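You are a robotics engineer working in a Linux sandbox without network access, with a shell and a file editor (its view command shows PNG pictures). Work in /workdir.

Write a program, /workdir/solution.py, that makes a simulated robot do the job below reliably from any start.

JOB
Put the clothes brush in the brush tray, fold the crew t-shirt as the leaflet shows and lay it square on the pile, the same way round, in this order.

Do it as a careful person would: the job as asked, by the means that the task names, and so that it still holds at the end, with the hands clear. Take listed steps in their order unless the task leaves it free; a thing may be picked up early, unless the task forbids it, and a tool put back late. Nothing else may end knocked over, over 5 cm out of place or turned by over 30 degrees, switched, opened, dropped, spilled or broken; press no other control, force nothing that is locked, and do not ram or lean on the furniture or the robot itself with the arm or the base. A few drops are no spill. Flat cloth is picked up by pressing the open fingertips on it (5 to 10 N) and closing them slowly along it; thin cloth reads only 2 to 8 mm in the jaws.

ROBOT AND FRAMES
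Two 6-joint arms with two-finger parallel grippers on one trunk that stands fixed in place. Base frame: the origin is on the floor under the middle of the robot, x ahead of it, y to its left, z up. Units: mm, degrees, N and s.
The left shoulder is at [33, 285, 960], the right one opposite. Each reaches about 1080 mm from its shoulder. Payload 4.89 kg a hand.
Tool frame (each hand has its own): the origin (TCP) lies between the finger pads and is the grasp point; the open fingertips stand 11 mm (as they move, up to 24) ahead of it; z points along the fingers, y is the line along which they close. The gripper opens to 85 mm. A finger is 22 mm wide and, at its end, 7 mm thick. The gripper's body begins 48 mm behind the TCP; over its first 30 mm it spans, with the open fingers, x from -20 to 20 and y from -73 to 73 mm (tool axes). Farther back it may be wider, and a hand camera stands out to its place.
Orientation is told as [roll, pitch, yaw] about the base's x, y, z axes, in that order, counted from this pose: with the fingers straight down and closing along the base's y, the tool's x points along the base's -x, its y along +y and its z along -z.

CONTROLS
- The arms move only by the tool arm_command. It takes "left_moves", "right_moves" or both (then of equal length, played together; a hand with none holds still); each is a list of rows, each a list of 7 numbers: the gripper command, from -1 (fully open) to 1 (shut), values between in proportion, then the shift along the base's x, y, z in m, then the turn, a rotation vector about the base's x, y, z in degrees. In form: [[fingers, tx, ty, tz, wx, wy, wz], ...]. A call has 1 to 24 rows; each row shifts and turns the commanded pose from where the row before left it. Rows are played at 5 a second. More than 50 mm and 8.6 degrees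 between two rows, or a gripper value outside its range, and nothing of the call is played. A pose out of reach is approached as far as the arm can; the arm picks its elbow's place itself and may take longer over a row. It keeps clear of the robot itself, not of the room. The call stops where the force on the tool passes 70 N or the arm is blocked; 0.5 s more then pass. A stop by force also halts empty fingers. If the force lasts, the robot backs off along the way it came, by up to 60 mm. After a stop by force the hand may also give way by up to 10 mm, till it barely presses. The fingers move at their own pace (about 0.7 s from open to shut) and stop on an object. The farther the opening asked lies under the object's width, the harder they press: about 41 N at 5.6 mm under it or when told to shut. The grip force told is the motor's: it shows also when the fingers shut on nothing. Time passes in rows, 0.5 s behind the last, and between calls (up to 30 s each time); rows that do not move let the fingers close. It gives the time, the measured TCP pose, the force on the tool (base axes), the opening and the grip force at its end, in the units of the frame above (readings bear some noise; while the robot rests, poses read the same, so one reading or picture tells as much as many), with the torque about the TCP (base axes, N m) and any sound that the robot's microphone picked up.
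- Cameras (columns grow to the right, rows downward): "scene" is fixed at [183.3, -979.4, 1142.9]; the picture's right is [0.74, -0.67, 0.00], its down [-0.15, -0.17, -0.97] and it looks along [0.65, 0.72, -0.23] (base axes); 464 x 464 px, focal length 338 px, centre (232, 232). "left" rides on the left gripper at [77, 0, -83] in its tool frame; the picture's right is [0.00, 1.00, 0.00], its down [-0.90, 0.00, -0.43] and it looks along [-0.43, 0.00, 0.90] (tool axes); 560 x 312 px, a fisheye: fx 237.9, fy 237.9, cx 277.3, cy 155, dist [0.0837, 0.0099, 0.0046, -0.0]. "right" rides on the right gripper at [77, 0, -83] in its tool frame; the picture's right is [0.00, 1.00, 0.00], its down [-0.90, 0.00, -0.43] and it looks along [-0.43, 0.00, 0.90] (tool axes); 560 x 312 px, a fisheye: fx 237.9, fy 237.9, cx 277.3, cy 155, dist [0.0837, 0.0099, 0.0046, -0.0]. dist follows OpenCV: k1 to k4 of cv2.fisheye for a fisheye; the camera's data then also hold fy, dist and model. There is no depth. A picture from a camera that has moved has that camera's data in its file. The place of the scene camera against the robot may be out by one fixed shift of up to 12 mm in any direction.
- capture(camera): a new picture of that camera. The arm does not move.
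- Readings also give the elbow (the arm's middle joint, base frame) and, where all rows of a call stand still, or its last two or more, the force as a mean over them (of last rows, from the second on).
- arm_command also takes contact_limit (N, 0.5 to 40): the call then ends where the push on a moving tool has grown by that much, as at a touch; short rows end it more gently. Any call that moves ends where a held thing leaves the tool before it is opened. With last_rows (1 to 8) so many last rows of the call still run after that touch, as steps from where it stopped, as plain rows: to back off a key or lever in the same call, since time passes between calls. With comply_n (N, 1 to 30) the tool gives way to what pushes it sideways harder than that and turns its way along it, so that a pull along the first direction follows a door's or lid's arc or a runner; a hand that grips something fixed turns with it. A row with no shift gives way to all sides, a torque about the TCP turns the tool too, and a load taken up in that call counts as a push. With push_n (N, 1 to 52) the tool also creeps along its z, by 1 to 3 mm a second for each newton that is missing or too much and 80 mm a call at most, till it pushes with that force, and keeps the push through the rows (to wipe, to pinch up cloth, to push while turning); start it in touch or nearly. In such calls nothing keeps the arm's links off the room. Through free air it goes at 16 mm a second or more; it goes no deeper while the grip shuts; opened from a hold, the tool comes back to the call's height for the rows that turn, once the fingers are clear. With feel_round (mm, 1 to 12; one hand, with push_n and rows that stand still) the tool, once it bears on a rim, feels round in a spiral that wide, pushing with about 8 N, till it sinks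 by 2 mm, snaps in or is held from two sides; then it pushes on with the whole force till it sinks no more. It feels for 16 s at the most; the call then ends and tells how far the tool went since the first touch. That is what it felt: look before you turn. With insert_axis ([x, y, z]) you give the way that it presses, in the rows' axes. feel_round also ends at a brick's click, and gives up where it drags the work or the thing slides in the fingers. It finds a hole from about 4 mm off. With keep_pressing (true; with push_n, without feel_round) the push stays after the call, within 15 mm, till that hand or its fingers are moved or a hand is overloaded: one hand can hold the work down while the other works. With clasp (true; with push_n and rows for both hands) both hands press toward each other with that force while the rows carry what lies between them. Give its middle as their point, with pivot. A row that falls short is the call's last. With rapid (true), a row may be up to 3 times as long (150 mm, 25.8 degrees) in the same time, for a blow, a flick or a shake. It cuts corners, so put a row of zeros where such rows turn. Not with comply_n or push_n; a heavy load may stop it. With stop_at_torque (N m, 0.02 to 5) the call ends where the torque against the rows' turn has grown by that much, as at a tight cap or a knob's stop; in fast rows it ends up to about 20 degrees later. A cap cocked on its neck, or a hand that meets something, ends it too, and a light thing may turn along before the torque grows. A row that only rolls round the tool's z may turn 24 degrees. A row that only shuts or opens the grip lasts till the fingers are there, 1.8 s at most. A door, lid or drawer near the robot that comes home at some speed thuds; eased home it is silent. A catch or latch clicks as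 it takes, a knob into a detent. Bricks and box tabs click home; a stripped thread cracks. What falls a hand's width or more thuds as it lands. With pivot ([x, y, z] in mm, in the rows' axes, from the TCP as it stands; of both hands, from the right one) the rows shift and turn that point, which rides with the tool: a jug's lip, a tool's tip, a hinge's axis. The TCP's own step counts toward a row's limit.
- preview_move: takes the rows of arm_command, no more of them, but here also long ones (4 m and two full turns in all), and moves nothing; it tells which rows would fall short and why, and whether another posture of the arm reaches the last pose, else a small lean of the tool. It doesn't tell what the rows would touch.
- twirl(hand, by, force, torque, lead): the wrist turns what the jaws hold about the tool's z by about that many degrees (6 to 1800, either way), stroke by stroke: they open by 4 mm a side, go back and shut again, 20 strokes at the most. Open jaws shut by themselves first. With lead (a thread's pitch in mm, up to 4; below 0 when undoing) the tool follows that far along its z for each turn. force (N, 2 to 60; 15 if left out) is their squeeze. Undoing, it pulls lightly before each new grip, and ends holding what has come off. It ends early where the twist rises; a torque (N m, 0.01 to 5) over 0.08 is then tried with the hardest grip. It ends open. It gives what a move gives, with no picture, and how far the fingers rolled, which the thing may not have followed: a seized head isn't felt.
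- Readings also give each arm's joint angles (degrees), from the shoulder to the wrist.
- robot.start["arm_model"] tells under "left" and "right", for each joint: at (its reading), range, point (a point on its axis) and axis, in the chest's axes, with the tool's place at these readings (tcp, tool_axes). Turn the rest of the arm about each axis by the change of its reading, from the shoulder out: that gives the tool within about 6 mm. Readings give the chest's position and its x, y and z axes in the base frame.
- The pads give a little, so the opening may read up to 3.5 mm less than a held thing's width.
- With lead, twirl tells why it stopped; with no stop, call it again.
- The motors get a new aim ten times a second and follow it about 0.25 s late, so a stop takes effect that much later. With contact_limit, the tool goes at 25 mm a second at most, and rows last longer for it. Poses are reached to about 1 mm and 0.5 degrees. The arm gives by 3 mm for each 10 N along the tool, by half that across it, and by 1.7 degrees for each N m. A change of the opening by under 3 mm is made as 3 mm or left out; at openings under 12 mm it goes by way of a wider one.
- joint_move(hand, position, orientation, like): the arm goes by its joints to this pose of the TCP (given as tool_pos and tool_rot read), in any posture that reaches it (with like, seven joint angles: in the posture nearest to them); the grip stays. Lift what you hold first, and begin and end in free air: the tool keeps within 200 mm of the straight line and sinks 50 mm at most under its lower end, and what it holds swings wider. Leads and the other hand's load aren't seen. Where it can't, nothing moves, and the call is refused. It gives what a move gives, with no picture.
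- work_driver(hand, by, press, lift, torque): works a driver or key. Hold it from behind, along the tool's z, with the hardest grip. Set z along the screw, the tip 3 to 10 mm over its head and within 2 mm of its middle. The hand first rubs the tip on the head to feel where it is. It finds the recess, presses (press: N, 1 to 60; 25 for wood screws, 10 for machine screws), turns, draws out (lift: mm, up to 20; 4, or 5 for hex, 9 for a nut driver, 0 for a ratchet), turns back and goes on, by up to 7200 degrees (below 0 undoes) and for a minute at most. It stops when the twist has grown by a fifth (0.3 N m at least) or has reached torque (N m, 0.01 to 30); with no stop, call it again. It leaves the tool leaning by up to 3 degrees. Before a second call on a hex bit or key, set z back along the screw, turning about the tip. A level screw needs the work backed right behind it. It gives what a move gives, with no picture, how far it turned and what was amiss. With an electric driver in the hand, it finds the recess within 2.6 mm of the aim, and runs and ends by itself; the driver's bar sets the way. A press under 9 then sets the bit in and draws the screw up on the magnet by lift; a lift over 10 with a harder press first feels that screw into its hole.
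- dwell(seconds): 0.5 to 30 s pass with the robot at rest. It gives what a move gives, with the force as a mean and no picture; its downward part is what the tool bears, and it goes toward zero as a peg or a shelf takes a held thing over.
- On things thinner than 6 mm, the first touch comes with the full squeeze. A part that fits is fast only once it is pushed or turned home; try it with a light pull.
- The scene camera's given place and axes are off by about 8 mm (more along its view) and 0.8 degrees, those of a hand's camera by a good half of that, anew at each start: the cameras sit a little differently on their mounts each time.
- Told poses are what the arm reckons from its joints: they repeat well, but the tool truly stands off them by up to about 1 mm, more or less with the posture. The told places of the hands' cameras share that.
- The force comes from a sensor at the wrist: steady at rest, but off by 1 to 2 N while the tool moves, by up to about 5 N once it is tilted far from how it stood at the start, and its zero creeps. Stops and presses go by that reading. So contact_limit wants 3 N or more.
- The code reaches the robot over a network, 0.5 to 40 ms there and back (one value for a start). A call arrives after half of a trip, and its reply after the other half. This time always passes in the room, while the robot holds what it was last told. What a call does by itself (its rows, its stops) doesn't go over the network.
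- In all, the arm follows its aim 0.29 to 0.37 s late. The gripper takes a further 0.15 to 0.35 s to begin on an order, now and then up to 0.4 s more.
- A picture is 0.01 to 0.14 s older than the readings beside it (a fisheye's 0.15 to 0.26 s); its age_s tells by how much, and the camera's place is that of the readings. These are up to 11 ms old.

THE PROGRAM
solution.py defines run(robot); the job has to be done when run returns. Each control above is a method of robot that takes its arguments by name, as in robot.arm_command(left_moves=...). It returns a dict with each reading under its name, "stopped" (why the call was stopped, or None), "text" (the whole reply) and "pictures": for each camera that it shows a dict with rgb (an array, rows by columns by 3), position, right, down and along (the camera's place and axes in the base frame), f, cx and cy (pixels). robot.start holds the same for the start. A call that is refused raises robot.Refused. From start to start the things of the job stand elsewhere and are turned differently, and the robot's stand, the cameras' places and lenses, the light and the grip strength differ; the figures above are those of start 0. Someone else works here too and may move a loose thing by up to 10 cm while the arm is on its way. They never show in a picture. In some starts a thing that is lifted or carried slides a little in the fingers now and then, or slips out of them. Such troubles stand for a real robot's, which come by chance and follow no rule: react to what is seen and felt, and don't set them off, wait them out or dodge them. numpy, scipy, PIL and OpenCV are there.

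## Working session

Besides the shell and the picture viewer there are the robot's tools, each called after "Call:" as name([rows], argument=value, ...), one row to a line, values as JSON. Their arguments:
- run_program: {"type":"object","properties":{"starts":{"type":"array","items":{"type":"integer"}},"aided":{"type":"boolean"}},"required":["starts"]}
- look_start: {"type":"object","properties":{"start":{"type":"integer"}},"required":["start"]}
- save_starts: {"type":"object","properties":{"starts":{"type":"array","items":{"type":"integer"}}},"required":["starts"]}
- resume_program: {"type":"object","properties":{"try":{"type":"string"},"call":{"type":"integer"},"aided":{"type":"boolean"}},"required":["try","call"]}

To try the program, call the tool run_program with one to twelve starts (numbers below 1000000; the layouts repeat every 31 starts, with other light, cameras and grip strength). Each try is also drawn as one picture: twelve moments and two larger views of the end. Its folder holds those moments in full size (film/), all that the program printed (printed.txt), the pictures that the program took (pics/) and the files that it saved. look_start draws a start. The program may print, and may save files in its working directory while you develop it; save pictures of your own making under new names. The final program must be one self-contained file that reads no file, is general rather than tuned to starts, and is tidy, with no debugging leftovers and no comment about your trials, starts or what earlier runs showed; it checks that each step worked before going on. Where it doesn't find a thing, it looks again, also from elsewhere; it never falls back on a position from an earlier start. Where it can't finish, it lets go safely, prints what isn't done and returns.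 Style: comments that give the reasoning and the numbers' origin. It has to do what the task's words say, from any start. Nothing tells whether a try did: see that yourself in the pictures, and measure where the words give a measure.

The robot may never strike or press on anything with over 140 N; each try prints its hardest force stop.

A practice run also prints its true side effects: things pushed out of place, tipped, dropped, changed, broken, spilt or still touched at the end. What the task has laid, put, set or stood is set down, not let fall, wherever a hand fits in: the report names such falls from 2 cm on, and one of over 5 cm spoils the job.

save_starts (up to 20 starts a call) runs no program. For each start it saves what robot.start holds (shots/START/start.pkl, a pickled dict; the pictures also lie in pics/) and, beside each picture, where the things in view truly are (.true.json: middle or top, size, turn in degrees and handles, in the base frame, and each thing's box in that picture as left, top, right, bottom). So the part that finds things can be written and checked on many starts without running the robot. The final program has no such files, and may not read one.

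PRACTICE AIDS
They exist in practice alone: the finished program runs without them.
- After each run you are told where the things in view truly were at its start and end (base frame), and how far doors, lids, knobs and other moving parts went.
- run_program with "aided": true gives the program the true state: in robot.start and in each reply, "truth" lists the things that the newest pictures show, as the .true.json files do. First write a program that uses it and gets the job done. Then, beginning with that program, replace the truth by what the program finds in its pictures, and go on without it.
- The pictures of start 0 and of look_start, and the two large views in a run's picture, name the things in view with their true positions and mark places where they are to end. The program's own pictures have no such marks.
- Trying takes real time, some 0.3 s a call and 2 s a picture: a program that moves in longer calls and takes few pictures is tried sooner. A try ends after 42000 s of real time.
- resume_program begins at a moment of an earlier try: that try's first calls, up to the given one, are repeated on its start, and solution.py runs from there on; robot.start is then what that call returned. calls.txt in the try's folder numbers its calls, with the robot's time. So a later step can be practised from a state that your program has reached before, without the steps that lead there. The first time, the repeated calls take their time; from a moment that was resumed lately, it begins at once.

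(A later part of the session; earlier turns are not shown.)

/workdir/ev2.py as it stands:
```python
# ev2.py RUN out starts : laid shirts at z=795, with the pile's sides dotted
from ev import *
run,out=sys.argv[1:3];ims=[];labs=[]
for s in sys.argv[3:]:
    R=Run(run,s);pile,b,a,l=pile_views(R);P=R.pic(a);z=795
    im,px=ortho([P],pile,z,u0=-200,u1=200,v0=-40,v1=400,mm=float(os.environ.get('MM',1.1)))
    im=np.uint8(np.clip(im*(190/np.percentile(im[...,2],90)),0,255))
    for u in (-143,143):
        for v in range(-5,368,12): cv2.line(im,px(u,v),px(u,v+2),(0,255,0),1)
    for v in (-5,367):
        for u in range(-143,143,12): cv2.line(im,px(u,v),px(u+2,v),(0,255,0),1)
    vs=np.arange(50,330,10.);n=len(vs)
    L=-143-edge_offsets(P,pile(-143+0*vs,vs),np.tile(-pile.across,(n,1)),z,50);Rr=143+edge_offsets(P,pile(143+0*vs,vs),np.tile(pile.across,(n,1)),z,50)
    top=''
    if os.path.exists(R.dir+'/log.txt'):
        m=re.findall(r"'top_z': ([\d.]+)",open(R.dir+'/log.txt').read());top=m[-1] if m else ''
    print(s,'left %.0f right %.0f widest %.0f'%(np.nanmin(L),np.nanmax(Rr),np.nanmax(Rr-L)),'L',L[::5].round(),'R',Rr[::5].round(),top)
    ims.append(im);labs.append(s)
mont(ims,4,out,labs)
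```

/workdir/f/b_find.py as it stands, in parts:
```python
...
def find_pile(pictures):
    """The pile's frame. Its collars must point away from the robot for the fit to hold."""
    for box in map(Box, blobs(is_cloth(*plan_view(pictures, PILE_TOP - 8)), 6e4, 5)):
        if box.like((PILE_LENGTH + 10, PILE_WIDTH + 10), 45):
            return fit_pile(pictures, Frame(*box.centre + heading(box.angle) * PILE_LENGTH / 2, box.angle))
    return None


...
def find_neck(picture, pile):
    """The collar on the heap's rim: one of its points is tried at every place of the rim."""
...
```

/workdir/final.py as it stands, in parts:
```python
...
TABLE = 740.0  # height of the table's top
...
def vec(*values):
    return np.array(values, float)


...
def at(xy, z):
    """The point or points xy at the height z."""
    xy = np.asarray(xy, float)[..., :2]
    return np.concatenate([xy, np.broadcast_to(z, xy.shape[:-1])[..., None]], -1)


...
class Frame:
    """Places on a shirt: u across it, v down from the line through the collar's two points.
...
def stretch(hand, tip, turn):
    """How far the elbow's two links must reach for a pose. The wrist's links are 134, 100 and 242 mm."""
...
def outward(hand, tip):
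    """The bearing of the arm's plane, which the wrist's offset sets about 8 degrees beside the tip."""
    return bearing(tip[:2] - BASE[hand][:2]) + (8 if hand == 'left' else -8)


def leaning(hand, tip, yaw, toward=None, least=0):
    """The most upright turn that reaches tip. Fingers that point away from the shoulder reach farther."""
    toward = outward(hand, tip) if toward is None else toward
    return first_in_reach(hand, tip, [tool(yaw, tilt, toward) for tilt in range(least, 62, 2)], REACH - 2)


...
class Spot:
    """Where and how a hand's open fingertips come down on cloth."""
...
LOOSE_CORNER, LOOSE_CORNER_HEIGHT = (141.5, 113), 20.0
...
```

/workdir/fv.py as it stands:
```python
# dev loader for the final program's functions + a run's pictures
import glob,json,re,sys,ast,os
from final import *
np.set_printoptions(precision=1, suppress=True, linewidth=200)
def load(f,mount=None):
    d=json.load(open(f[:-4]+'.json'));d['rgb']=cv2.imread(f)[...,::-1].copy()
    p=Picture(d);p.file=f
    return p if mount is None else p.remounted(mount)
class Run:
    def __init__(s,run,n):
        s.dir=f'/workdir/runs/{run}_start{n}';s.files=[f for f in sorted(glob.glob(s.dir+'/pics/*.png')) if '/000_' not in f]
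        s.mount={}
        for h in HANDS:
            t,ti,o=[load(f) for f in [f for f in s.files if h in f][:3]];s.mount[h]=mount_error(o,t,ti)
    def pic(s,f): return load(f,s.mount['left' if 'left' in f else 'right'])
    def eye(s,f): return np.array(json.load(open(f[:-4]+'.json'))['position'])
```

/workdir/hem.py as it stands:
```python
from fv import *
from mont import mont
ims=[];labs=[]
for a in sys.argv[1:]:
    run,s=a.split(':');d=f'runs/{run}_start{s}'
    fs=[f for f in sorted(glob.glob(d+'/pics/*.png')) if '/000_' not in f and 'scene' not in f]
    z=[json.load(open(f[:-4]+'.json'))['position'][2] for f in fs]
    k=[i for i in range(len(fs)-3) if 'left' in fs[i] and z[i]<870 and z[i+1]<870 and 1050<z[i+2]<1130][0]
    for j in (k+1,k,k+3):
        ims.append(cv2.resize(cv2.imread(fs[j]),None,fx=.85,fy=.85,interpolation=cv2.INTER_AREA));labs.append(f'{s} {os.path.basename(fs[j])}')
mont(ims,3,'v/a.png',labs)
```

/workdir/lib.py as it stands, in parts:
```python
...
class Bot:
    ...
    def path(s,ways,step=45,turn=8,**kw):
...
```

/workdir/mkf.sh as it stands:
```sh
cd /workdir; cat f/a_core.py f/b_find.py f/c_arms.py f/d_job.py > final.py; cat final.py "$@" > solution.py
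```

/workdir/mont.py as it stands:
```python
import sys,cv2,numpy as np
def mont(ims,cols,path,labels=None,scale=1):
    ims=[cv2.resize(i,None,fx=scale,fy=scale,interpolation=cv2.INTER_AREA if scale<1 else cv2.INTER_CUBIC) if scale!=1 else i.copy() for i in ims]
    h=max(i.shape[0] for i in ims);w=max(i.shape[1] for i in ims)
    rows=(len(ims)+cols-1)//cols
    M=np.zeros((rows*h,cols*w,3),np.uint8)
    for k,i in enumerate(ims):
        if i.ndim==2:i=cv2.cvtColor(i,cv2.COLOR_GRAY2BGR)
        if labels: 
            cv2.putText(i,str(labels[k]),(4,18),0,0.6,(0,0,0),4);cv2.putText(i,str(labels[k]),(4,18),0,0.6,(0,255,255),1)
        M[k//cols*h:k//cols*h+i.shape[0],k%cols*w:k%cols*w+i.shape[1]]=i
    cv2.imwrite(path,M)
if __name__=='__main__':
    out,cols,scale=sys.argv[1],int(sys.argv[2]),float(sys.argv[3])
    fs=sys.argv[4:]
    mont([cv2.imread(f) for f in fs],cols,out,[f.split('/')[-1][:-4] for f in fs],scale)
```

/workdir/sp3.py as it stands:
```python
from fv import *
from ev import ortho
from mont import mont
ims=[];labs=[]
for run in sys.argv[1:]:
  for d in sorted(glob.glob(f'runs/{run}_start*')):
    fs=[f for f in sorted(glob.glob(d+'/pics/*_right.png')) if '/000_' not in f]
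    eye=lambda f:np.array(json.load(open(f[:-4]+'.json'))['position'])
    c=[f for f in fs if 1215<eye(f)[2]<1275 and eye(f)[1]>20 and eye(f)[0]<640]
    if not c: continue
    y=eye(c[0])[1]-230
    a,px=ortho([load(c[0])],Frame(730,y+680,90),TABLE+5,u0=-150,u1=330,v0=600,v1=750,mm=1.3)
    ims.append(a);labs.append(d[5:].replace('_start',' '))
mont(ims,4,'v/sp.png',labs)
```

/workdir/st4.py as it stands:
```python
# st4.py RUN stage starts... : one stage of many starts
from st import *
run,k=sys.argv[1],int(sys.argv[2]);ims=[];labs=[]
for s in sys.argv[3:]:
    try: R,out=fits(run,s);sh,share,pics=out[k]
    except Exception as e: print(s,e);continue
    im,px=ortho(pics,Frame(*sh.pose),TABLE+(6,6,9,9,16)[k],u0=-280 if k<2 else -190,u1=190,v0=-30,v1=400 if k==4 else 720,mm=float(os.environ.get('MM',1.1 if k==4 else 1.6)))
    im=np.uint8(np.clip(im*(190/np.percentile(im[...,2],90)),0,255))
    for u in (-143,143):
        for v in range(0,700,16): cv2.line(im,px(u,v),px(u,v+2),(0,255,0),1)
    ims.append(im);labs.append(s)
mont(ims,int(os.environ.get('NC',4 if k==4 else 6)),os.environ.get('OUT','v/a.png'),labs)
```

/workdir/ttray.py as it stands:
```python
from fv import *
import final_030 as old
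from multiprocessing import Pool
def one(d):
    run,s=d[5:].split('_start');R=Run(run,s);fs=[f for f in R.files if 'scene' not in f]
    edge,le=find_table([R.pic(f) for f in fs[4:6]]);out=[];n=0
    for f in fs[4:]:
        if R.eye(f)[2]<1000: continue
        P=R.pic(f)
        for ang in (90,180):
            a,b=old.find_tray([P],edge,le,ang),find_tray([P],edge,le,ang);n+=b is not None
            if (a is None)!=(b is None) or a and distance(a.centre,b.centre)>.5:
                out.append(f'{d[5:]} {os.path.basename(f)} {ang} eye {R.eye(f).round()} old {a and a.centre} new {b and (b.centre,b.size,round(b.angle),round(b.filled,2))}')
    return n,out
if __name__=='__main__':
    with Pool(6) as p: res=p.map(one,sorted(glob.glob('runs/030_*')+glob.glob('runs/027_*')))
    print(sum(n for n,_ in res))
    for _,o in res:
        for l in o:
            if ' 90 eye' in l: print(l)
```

```bash
cd /workdir; sh mkf.sh; sed -i 's/Pool(6)/Pool(2)/' ttray.py; timeout 550 python3 ttray.py 2>&1 | cut -c1-220 | head -40
```

```text
1135
027_start2018 118_left.png 90 eye [ 597.  436. 1291.] old None new (array([710., 691.]), array([186.,  88.]), 0, 0.97)
027_start2018 129_left.png 90 eye [ 597.  476. 1291.] old None new (array([711., 691.]), array([184.,  88.]), 0, 0.98)
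027_start2018 143_left.png 90 eye [ 596.  481. 1291.] old None new (array([711., 691.]), array([188.,  88.]), 0, 0.98)
027_start2018 153_left.png 90 eye [ 596.  497. 1292.] old None new (array([712., 691.]), array([186.,  88.]), 0, 0.89)
027_start2018 178_left.png 90 eye [ 596.  436. 1292.] old None new (array([712., 691.]), array([186.,  88.]), 0, 0.98)
027_start2020 074_left.png 90 eye [ 601.  379. 1287.] old None new (array([712., 685.]), array([186.,  92.]), 0, 0.95)
027_start2020 080_left.png 90 eye [ 601.  380. 1288.] old None new (array([713., 686.]), array([188.,  90.]), 0, 0.96)
027_start2020 119_left.png 90 eye [ 601.  437. 1287.] old None new (array([712., 686.]), array([186.,  90.]), 0, 0.95)
027_start2020 145_left.png 90 eye [ 599.  470. 1287.] old None new (array([712., 687.]), array([186.,  88.]), 0, 0.97)
027_start2020 155_right.png 90 eye [ 600.  -43. 1289.] old None new (array([722., 683.]), array([198.,  96.]), 0, 0.94)
027_start2020 177_left.png 90 eye [ 599.  444. 1287.] old None new (array([711., 687.]), array([188.,  88.]), 0, 0.97)
027_start2021 090_left.png 90 eye [ 598.  379. 1290.] old None new (array([762., 736.]), array([190.,  90.]), 0, 0.86)
027_start2021 095_left.png 90 eye [ 599.  379. 1290.] old None new (array([762., 737.]), array([190.,  88.]), 0, 0.87)
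027_start2021 132_left.png 90 eye [ 598.  463. 1289.] old None new (array([763., 738.]), array([188.,  86.]), 0, 0.86)
027_start2021 133_right.png 90 eye [ 599.  -75. 1290.] old None new (array([765., 735.]), array([192.,  92.]), 0, 0.94)
027_start2021 144_left.png 90 eye [ 598.  488. 1290.] old None new (array([762., 738.]), array([190.,  86.]), 0, 0.87)
027_start2021 158_left.png 90 eye [ 597.  485. 1288.] old None new (array([762., 738.]), array([190.,  86.]), 0, 0.86)
027_start2021 159_right.png 90 eye [ 598.  -42. 1290.] old None new (array([765., 736.]), array([192.,  90.]), 0, 0.96)
027_start2021 167_left.png 90 eye [ 596.  544. 1288.] old None new (array([763., 738.]), array([188.,  86.]), 0, 0.89)
027_start2021 168_right.png 90 eye [ 597.   -1. 1290.] old None new (array([765., 735.]), array([192.,  92.]), 0, 0.96)
027_start2021 190_left.png 90 eye [ 596.  420. 1288.] old None new (array([761., 737.]), array([188.,  88.]), 0, 0.86)
027_start2021 191_right.png 90 eye [ 598. -121. 1287.] old None new (array([765., 734.]), array([204.,  94.]), 0, 0.92)
027_start2022 074_left.png 90 eye [ 598.  379. 1290.] old None new (array([709., 589.]), array([184.,  84.]), 0, 0.98)
027_start2022 075_right.png 90 eye [ 599. -297. 1290.] old None new (array([712., 588.]), array([186.,  86.]), 0, 0.86)
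027_start2022 079_left.png 90 eye [ 599.  379. 1290.] old None new (array([710., 589.]), array([186.,  84.]), 0, 0.97)
027_start2022 080_right.png 90 eye [ 600. -297. 1290.] old None new (array([713., 587.]), array([184.,  88.]), 0, 0.86)
027_start2022 119_left.png 90 eye [ 599.  411. 1289.] old None new (array([710., 589.]), array([186.,  84.]), 0, 0.97)
027_start2024 076_left.png 90 eye [ 599.  381. 1290.] old None new (array([712., 641.]), array([186.,  84.]), 0, 0.98)
027_start2026 133_left.png 90 eye [ 599.  503. 1290.] old None new (array([714.2, 782.8]), array([190.6,  95. ]), 179, 0.95)
027_start2026 145_left.png 90 eye [ 599.  532. 1289.] old None new (array([715., 779.]), array([192.,  88.]), 0, 0.95)
027_start2026 159_left.png 90 eye [ 598.  534. 1289.] old None new (array([714.3, 782.8]), array([190.7,  95. ]), 179, 0.95)
027_start2026 169_left.png 90 eye [ 598.  498. 1289.] old None new (array([715.8, 782.2]), array([191.4,  95. ]), 179, 0.96)
027_start2028 078_left.png 90 eye [ 601.  382. 1290.] old None new (array([764., 742.]), array([186.,  86.]), 0, 0.98)
027_start2028 119_left.png 90 eye [ 601.  441. 1288.] old None new (array([765., 742.]), array([188.,  86.]), 0, 0.97)
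027_start2028 132_left.png 90 eye [ 601.  472. 1288.] old None new (array([764., 743.]), array([186.,  84.]), 0, 0.98)
027_start2028 147_left.png 90 eye [ 601.  474. 1288.] old None new (array([764. , 748.9]), array([186.9,  95. ]), 179, 0.97)
027_start2032 072_left.png 90 eye [ 599.  378. 1290.] old None new (array([716., 732.]), array([186.,  90.]), 0, 0.95)
027_start2032 078_left.png 90 eye [ 599.  378. 1290.] old None new (array([716., 733.]), array([186.,  92.]), 0, 0.85)
027_start2032 118_left.png 90 eye [ 600.  432. 1289.] old None new (array([716., 735.]), array([186.,  92.]), 0, 0.9)
```

```bash
cd /workdir; python3 sp3.py 030; python3 ev2.py 030 v/e.png 3010 3017 3019 3020 3024 3025 3026 3029 3030 3032 3034 2>&1 | cut -c1-150
```

```text
3010 left -155 right 147 widest 301 L [-146. -155. -153. -149. -148. -148.] R [142. 146. 142. 136. 133. 134.] 
3017 left -158 right 147 widest 305 L [-139. -158. -154. -151. -147. -147.] R [138. 147. 144. 143. 140. 142.] 
3019 left -155 right 154 widest 307 L [  nan -150. -149. -144. -144. -142.] R [147. 153. 151. 147. 146. 143.] 
3020 left -153 right 163 widest 316 L [-147. -153. -150. -149. -145. -141.] R [156. 159. 157. 152. 149. 141.] 
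3024 left -150 right 154 widest 303 L [-147. -150. -146. -142. -142. -139.] R [150. 153. 149. 143. 140. 140.] 
3025 left -147 right 154 widest 299 L [-138. -143. -146. -146. -146. -143.] R [148. 154. 149. 145. 145. 141.] 
3026 left -152 right 153 widest 303 L [-145. -150. -150. -150. -144. -146.] R [148. 153. 150. 145. 142. 144.] 
3029 left -146 right 154 widest 301 L [-143. -146. -143. -145. -144. -143.] R [152. 154. 151. 148. 143. 141.] 
3030 left -155 right 151 widest 304 L [  nan -154. -152. -151. -147. -147.] R [145. 150. 145. 138. 134. 133.] 
3032 left -147 right 152 widest 297 L [-139. -146. -145. -137. -136. -133.] R [144. 151. 146. 145. 142. 143.] 
3034 left -141 right 159 widest 300 L [-140. -141. -137. -134. -133. -134.] R [155. 159. 150. 145. 141. 139.] 
```

View /workdir/v/e.png

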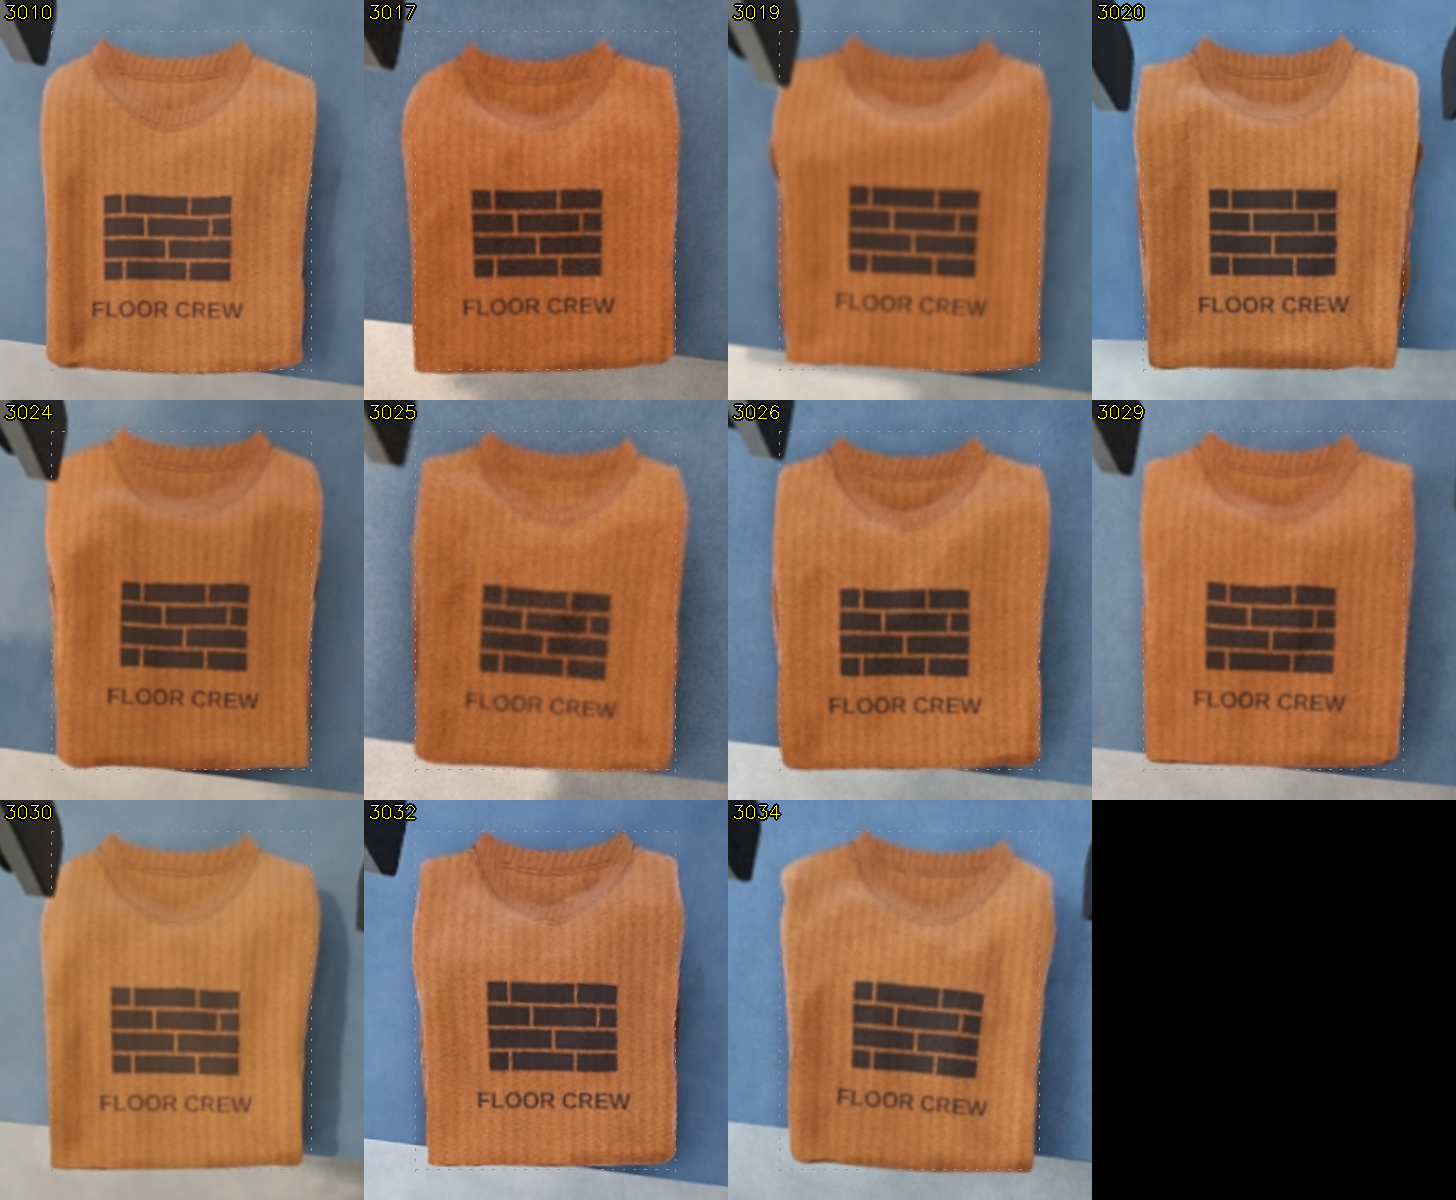

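View /workdir/v/sp.png

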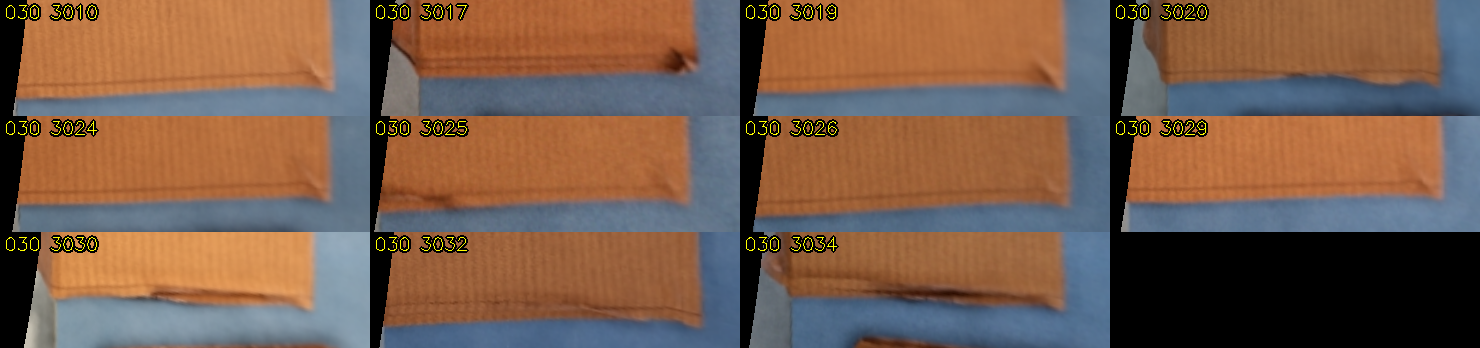

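```bash
cd /workdir; python3 hem.py 030:3020 027:2021 030:3030 030:3034; OUT=v/b.png python3 st4.py 030 4 3010 3017 3019 3020 3024 3025 3026 3029 3030 3032 3034; OUT=v/c.png MM=2.2 NC=6 python3 st4.py 030 3 3017 3020 3030 3034 3032 3025;  head -5 runs/030_start3020/calls.txt; ls runs/030_start3020
```

```text
1 3.1 s arm_command
2 3.1 s capture
3 3.2 s capture
4 6.5 s arm_command
5 6.5 s capture
calls.txt
film
film.png
pics
printed.txt
solution.py
```

View /workdir/v/a.png

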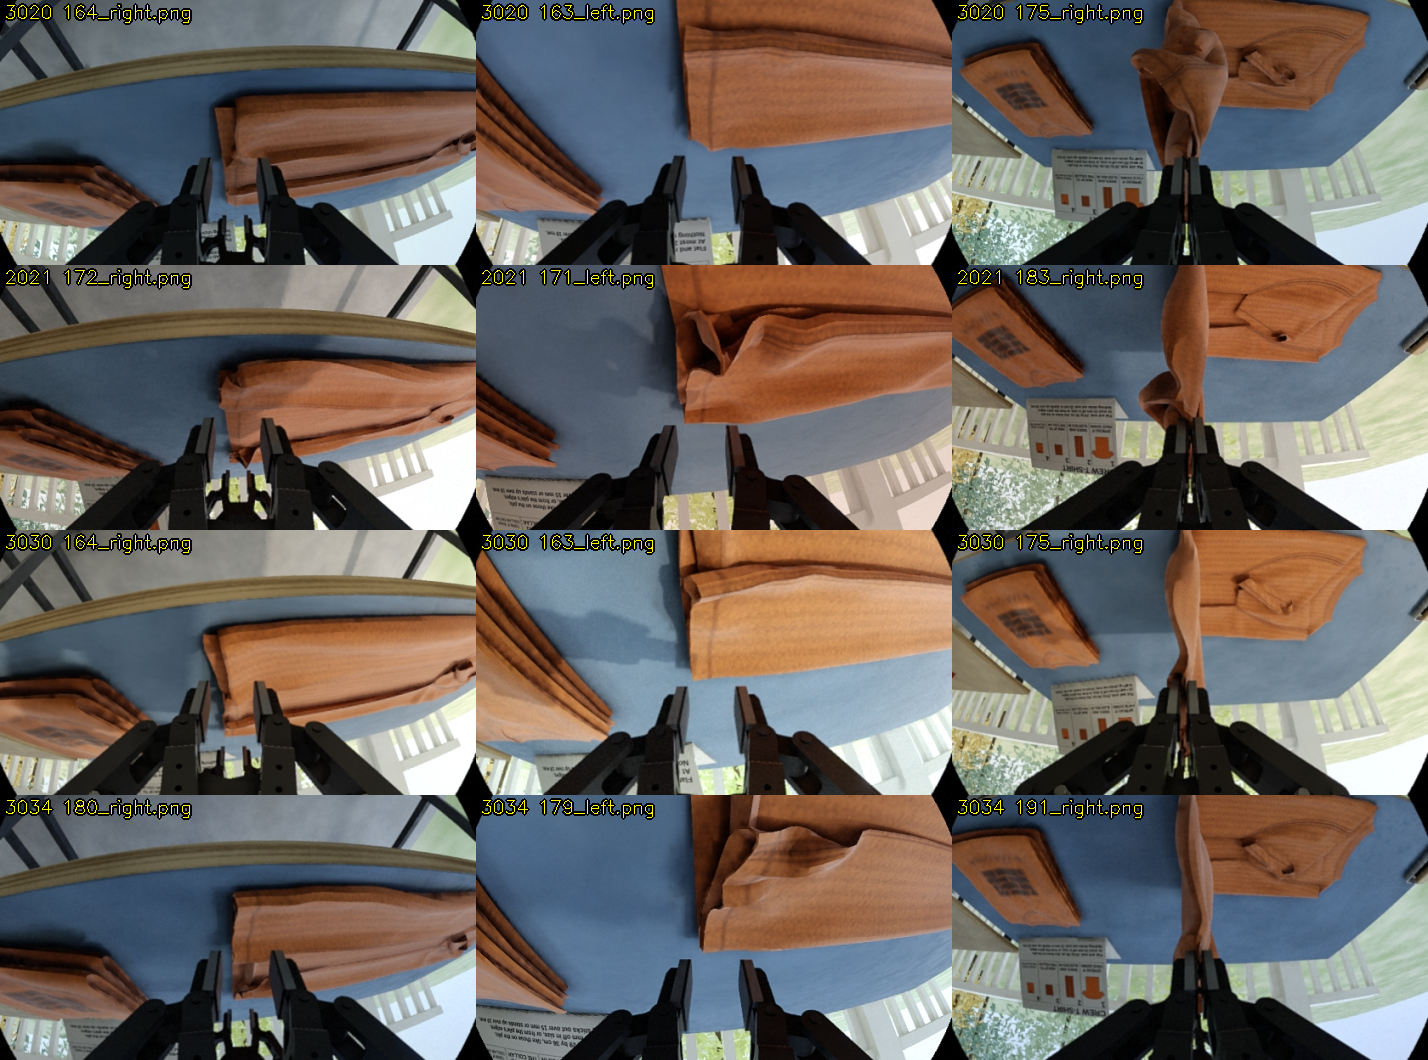

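View /workdir/v/b.png

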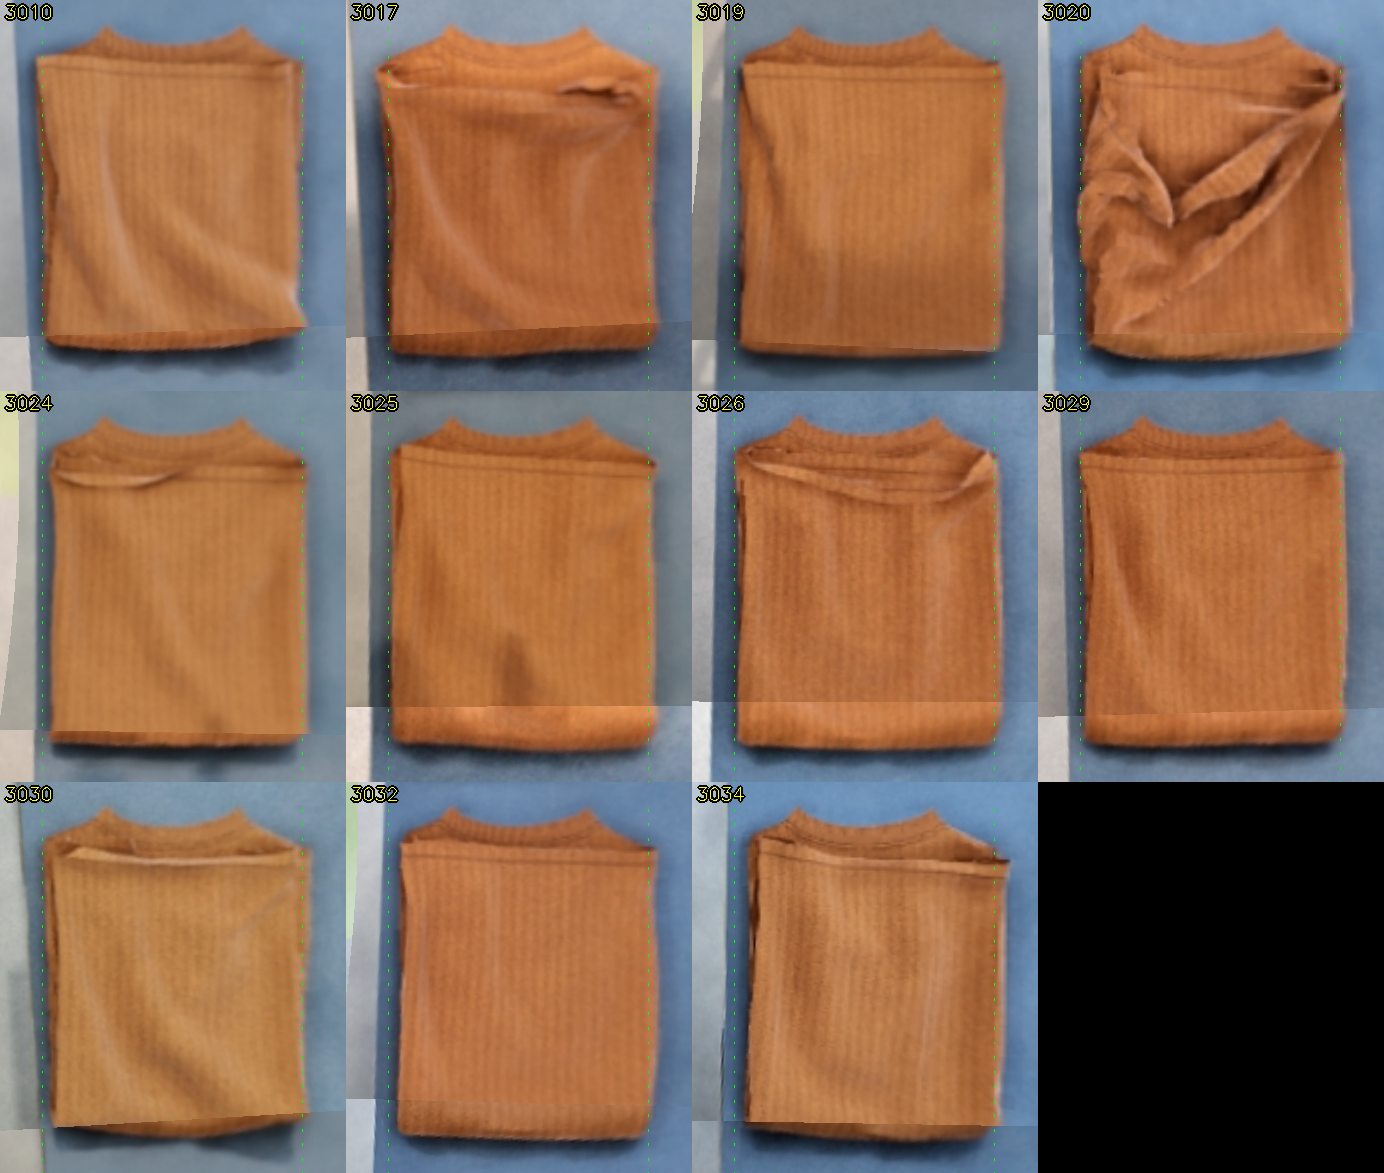

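View /workdir/v/c.png

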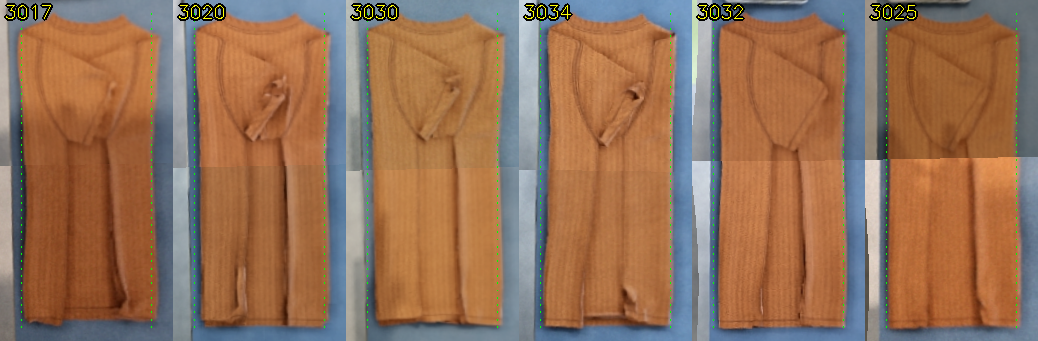

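```bash
cd /workdir; ls runs/027_start2021; cut -c1-200 runs/027_start2021/log.txt | head -60
```

```text
calls.txt
film
film.png
pics
printed.txt
solution.py
```

```bash
cd /workdir; python3 sp3.py 027 028 029 030; for d in runs/028_* runs/029_*; do s=${d##*start}; echo "$d L$((s%31)) $(grep -m1 shot $d/log.txt | cut -c1-120)"; done; cat tru.py | head -30
```

```text
runs/028_start2232 L0 shot hung 104.6 [ 452.  335. 1314.] [3.6, 2.8]
runs/028_start2267 L4 shot hung 105.5 [ 450.  362. 1314.] [3.7, 2.8]
runs/028_start2295 L1 shot hung 109.7 [ 450.  362. 1314.] [3.5, 2.8]
runs/028_start2331 L6 shot hung 108.2 [ 500.  378. 1314.] [2.9, 2.5]
runs/028_start2358 L2 shot hung 105.9 [ 450.  418. 1314.] [3.5, 2.3]
runs/028_start2400 L13 shot hung 107.8 [ 500.  367. 1314.] [3.4, 2.3]
runs/028_start2433 L15 shot hung 101.3 [ 450.  386. 1314.] [3.6, 2.9]
runs/028_start2456 L7 shot hung 106.9 [ 452.  337. 1314.] [3.2, 2.4]
runs/028_start2507 L27 shot hung 107.4 [ 502.  363. 1314.] [3.3, 2.4]
runs/028_start2534 L23 shot hung 108.7 [ 500.  404. 1314.] [3.2, 2.0]
runs/028_start2552 L10 shot hung 188.2 [ 500.  362. 1314.] [3.7, 2.3]
runs/028_start2582 L9 shot hung 136.4 [ 450.  362. 1314.] [3.1, 2.5]
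runs/029_start2604 L0 shot lowered 107.0 [468. 463. 785.] [4.0, 2.7]
runs/029_start2639 L4 shot lowered 104.0 [470. 492. 785.] [3.5, 2.7]
runs/029_start2667 L1 shot lowered 114.1 [470. 492. 785.] [3.6, 2.9]
runs/029_start2703 L6 shot lowered 111.2 [520. 512. 785.] [3.0, 2.2]
runs/029_start2730 L2 shot lowered 111.1 [472. 547. 785.] [2.8, 2.5]
runs/029_start2772 L13 shot lowered 129.7 [520. 496. 785.] [2.9, 2.4]
runs/029_start2805 L15 shot lowered 110.2 [470. 515. 785.] [2.8, 2.8]
runs/029_start2828 L7 shot lowered 111.0 [470. 465. 785.] [3.5, 2.9]
runs/029_start2879 L27 shot lowered 111.3 [522. 493. 785.] [3.6, 2.6]
runs/029_start2906 L23 shot lowered 111.9 [522. 532. 785.] [3.2, 2.4]
runs/029_start2924 L10 shot lowered 111.7 [520. 492. 785.] [3.3, 2.4]
runs/029_start2954 L9 shot lowered 108.0 [470. 492. 785.] [4.3, 2.9]
from fv import *
for run in sys.argv[1:]:
  for d in sorted(glob.glob(f'runs/{run}_start*')):
    T=[ast.literal_eval(l[l.index('{'):]) for l in open(d+'/log.txt') if l.strip().startswith('truth {')]
    idx=[i for i,t in enumerate(T) if t['name']=='folded crew t-shirt' and t['centre'][2]>760]
    if not idx: continue
    for i in idx[-1:]:
        p=T[i];s=min(((abs(j-i),t) for j,t in enumerate(T) if t['name']=='orange crew t-shirt'),key=lambda x:x[0])[1]
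        fr=Frame(*p['centre'][:2],p['yaw']+90);c=fr.of(np.array(s['corners'])).T;n=fr.of(np.array(s['neck']))
        c=c[np.lexsort((c[:,0],c[:,1]>0))]
        print(d[5:],'neck',n.round(),'shoulders',c[0].round(),c[1].round(),'crease',c[2].round(),c[3].round(),'top',s['top_z']-779)
```

View /workdir/v/sp.png

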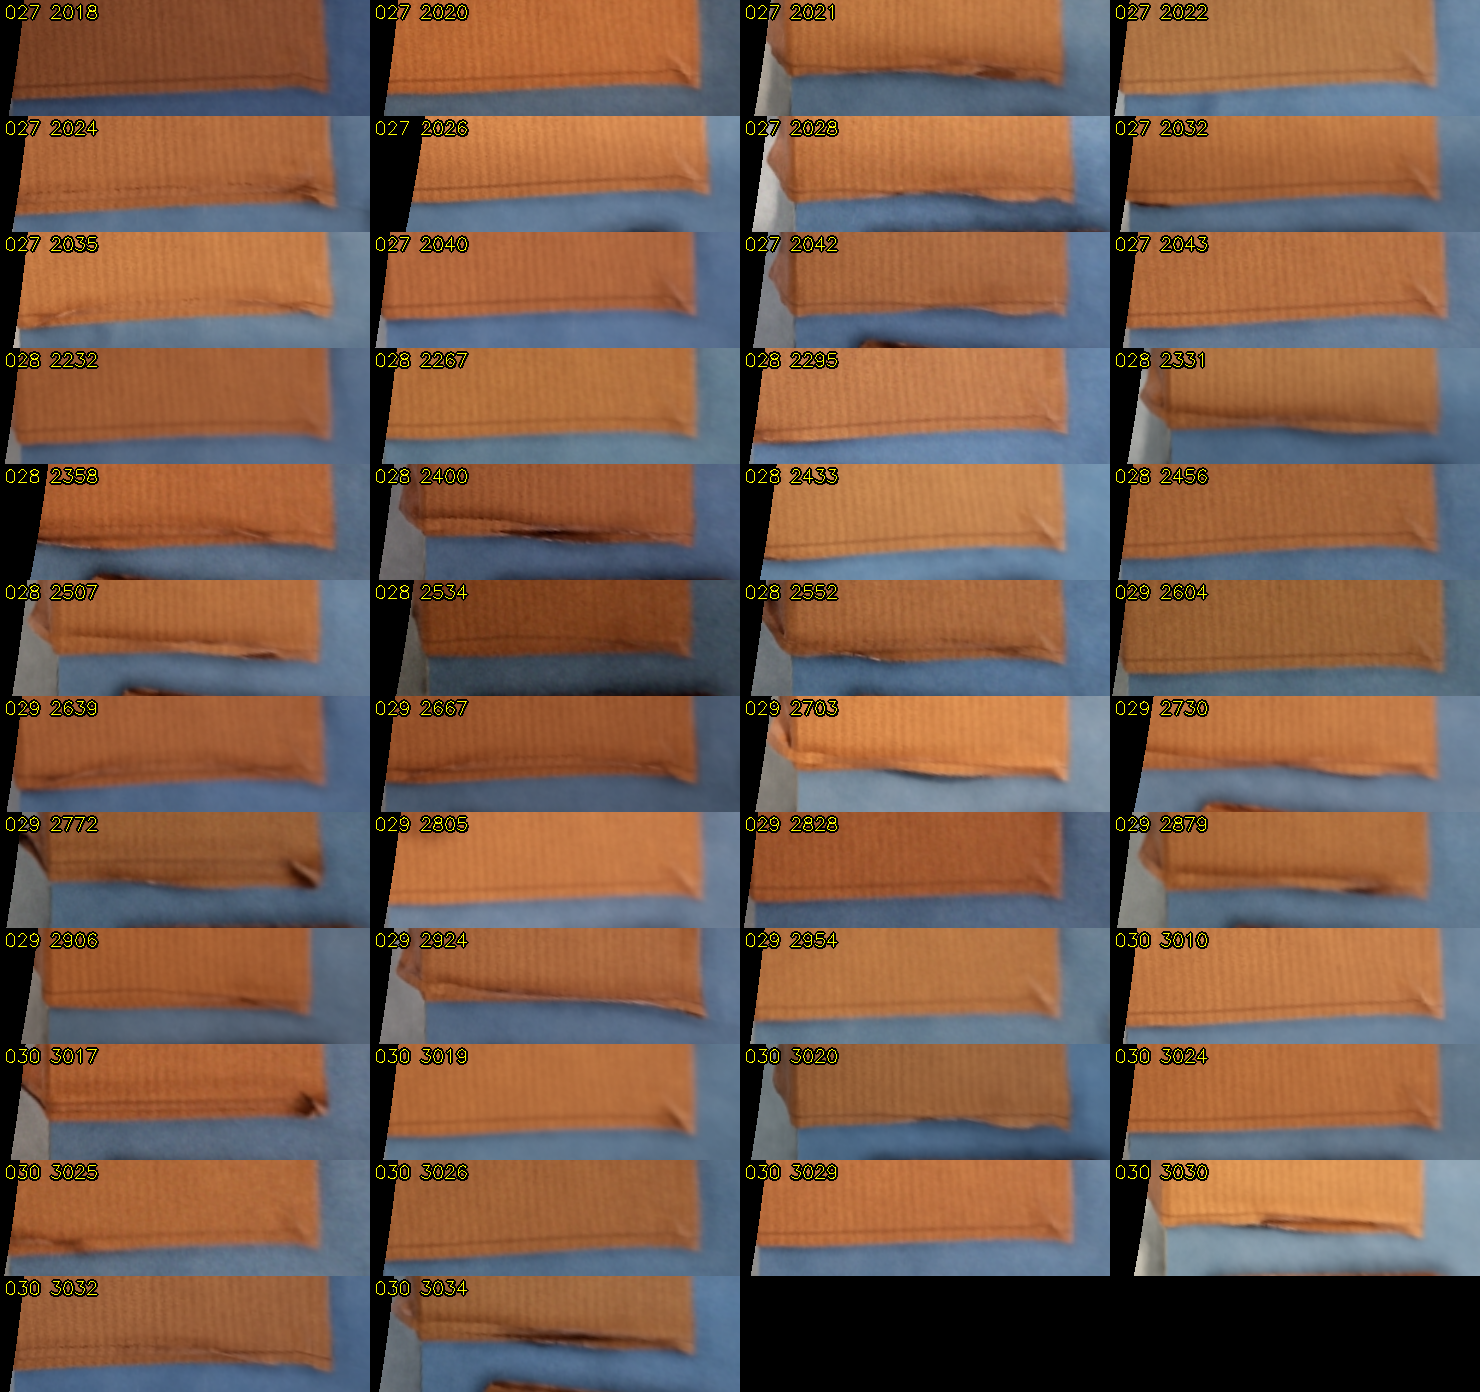

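```bash
cd /workdir; cat > slant.py <<'E'
from fv import *
from multiprocessing import Pool
def one(d):
    run,s=d[5:].split('_start');R=Run(run,s)
    fs=[f for f in R.files if 'scene' not in f]
    k=[i for i in range(len(fs)-1) if 'left' in fs[i] and 'right' in fs[i+1] and abs(R.eye(fs[i])[2]-1080)<8 and abs(R.eye(fs[i+1])[2]-1080)<8]
    if not k: return d+' none'
    k=k[0];pile=find_pile([R.pic(fs[5])]) or Frame(900,-900,0)
    necks=[n.pose for f in fs[k:k+2] if (n:=find_neck(R.pic(f),pile))]
    if not necks: return d+' no neck'
    neck=Frame(*np.mean(necks,0));c=neck(*LOOSE_CORNER)
    t=leaning('right',at(c,TABLE+28),neck.angle,neck.angle+19,least=25)
    g=''
    if os.path.exists(d+'/log.txt'): g=[l for l in open(d+'/log.txt') if 'shot' in l][0].split(',')[-1].strip()
    return f'{d[5:]} L{int(s)%31} neck {vec(*neck.pose)} corner {c} tilt {math.degrees(math.acos(-t[2,2])):.0f} outward {outward("right",c):.0f} gap {g}'
if __name__=='__main__':
    with Pool(2) as p:
        for l in p.map(one,sorted(glob.glob('runs/02[789]_*')+glob.glob('runs/030_*'))): print(l)
E
timeout 560 python3 slant.py
```

```text
runs/027_start2018 none
runs/027_start2020 none
runs/027_start2021 none
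027_start2022 L7 neck [1049.1   59.     1.2] corner [939.1 -84.8] tilt 25 outward 13 gap 
027_start2024 L9 neck [1050.2  111.4    1.2] corner [940.3 -32.5] tilt 25 outward 16 gap 
runs/027_start2026 none
runs/027_start2028 no neck
runs/027_start2032 none
027_start2035 L20 neck [1053.6  110.3    1.4] corner [943.9 -33.8] tilt 25 outward 16 gap 
027_start2040 L25 neck [1051.5   57.7    1.3] corner [941.6 -86.2] tilt 25 outward 13 gap 
runs/027_start2042 no neck
027_start2043 L28 neck [1052.   109.3    1.4] corner [942.5 -34.9] tilt 25 outward 16 gap 
028_start2232 L0 neck [1052.    58.5    1.3] corner [942.3 -85.6] tilt 25 outward 13 gap 2.8]
028_start2267 L4 neck [1050.9  107.2    1.3] corner [941.  -36.7] tilt 25 outward 16 gap 2.8]
runs/028_start2295 none
runs/028_start2331 none
runs/028_start2358 none
runs/028_start2400 none
runs/028_start2433 none
028_start2456 L7 neck [1052.3   58.9    1.2] corner [942.3 -85. ] tilt 25 outward 13 gap 2.4]
runs/028_start2507 none
runs/028_start2534 none
runs/028_start2552 none
028_start2582 L9 neck [1053.2  110.4    1.3] corner [943.4 -33.5] tilt 25 outward 16 gap 2.5]
029_start2604 L0 neck [1051.5   58.1    1.3] corner [941.6 -85.8] tilt 25 outward 13 gap 2.7]
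029_start2639 L4 neck [1051.   108.6    1.4] corner [941.6 -35.7] tilt 25 outward 16 gap 2.7]
029_start2667 L1 neck [1051.2  159.8    1.2] corner [941.2  15.9] tilt 25 outward 18 gap 2.9]
runs/029_start2703 none
runs/029_start2730 none
runs/029_start2772 none
runs/029_start2805 none
029_start2828 L7 neck [1051.3   58.     1.7] corner [942.4 -86.7] tilt 25 outward 13 gap 2.9]
runs/029_start2879 none
runs/029_start2906 none
runs/029_start2924 none
029_start2954 L9 neck [1050.7  108.     1.4] corner [941.3 -36.3] tilt 25 outward 16 gap 2.9]
runs/030_start3010 none
runs/030_start3015 none
runs/030_start3017 none
runs/030_start3019 none
runs/030_start3020 none
runs/030_start3024 none
030_start3025 L18 neck [1052.3   59.4    1.1] corner [942.  -84.2] tilt 25 outward 13 gap 
030_start3026 L19 neck [1051.   109.6    1.7] corner [942.4 -35.2] tilt 25 outward 16 gap 
030_start3029 L22 neck [1051.7  109.6    1.2] corner [941.7 -34.3] tilt 25 outward 16 gap 
runs/030_start3030 none
030_start3032 L25 neck [1053.1   59.2    1.3] corner [943.4 -84.9] tilt 25 outward 13 gap 
runs/030_start3034 none
```

```bash
cd /workdir; python3 - <<'E'
from fv import *
for dx in (0,50):
  for dy in (0,50,100,150,200):
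    neck=Frame(1051.5+dx,58.5+dy,1.3);c=neck(*LOOSE_CORNER)
    t=leaning('right',at(c,TABLE+28),neck.angle,neck.angle+19,least=25)
    sp=Spot(c,t,40,20,force=0)
    print(dx,dy,c,'tilt %.0f'%math.degrees(math.acos(-t[2,2])),'tip',sp.tip,'stretch %.0f'%stretch('right',sp.tip,t), 'outward %.0f'%outward('right',c), 't', t[:,1].round(2))
E
ls start0/pics shots 2>/dev/null | head -30; python3 - <<'E'
import json,glob
f=sorted(glob.glob('/workdir/shots/*/pics/*right.true.json'))[:1]
print(f)
for x in json.load(open(f[0])): print(x)
E
```

```text
0 0 [941.7 -85.5] tilt 25 tip [941.7 -85.5 767.9] stretch 729 outward 13 t [-0.1  1.   0.1]
0 50 [941.7 -35.5] tilt 25 tip [941.7 -35.5 767.9] stretch 749 outward 16 t [-0.1  1.   0.1]
0 100 [941.7  14.5] tilt 25 tip [941.7  14.5 767.9] stretch 771 outward 18 t [-0.1  1.   0.1]
0 150 [941.7  64.5] tilt 25 tip [941.7  64.5 767.9] stretch 795 outward 21 t [-0.1  1.   0.1]
0 200 [941.7 114.5] tilt 33 tip [941.7 114.5 770.1] stretch 796 outward 23 t [-0.1  1.   0.2]
50 0 [991.7 -85.5] tilt 25 tip [991.7 -85.5 767.9] stretch 777 outward 12 t [-0.1  1.   0.1]
50 50 [991.7 -35.5] tilt 25 tip [991.7 -35.5 767.9] stretch 795 outward 14 t [-0.1  1.   0.1]
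50 100 [991.7  14.5] tilt 31 tip [991.7  14.5 769.6] stretch 796 outward 17 t [-0.1  1.   0.2]
50 150 [991.7  64.5] tilt 41 tip [991.7  64.5 772.2] stretch 794 outward 19 t [-0.1  1.   0.2]
50 200 [991.7 114.5] tilt 59 tip [991.7 114.5 775.9] stretch 800 outward 22 t [-0.2  0.9  0.3]
shots:
0
1
10
11
12
13
14
15
16
17
18
19
2
20
21
22
23
24
25
26
27
28
29
3
30
31
32
4
5
['/workdir/shots/0/pics/000_right.true.json']
time_s
things
```

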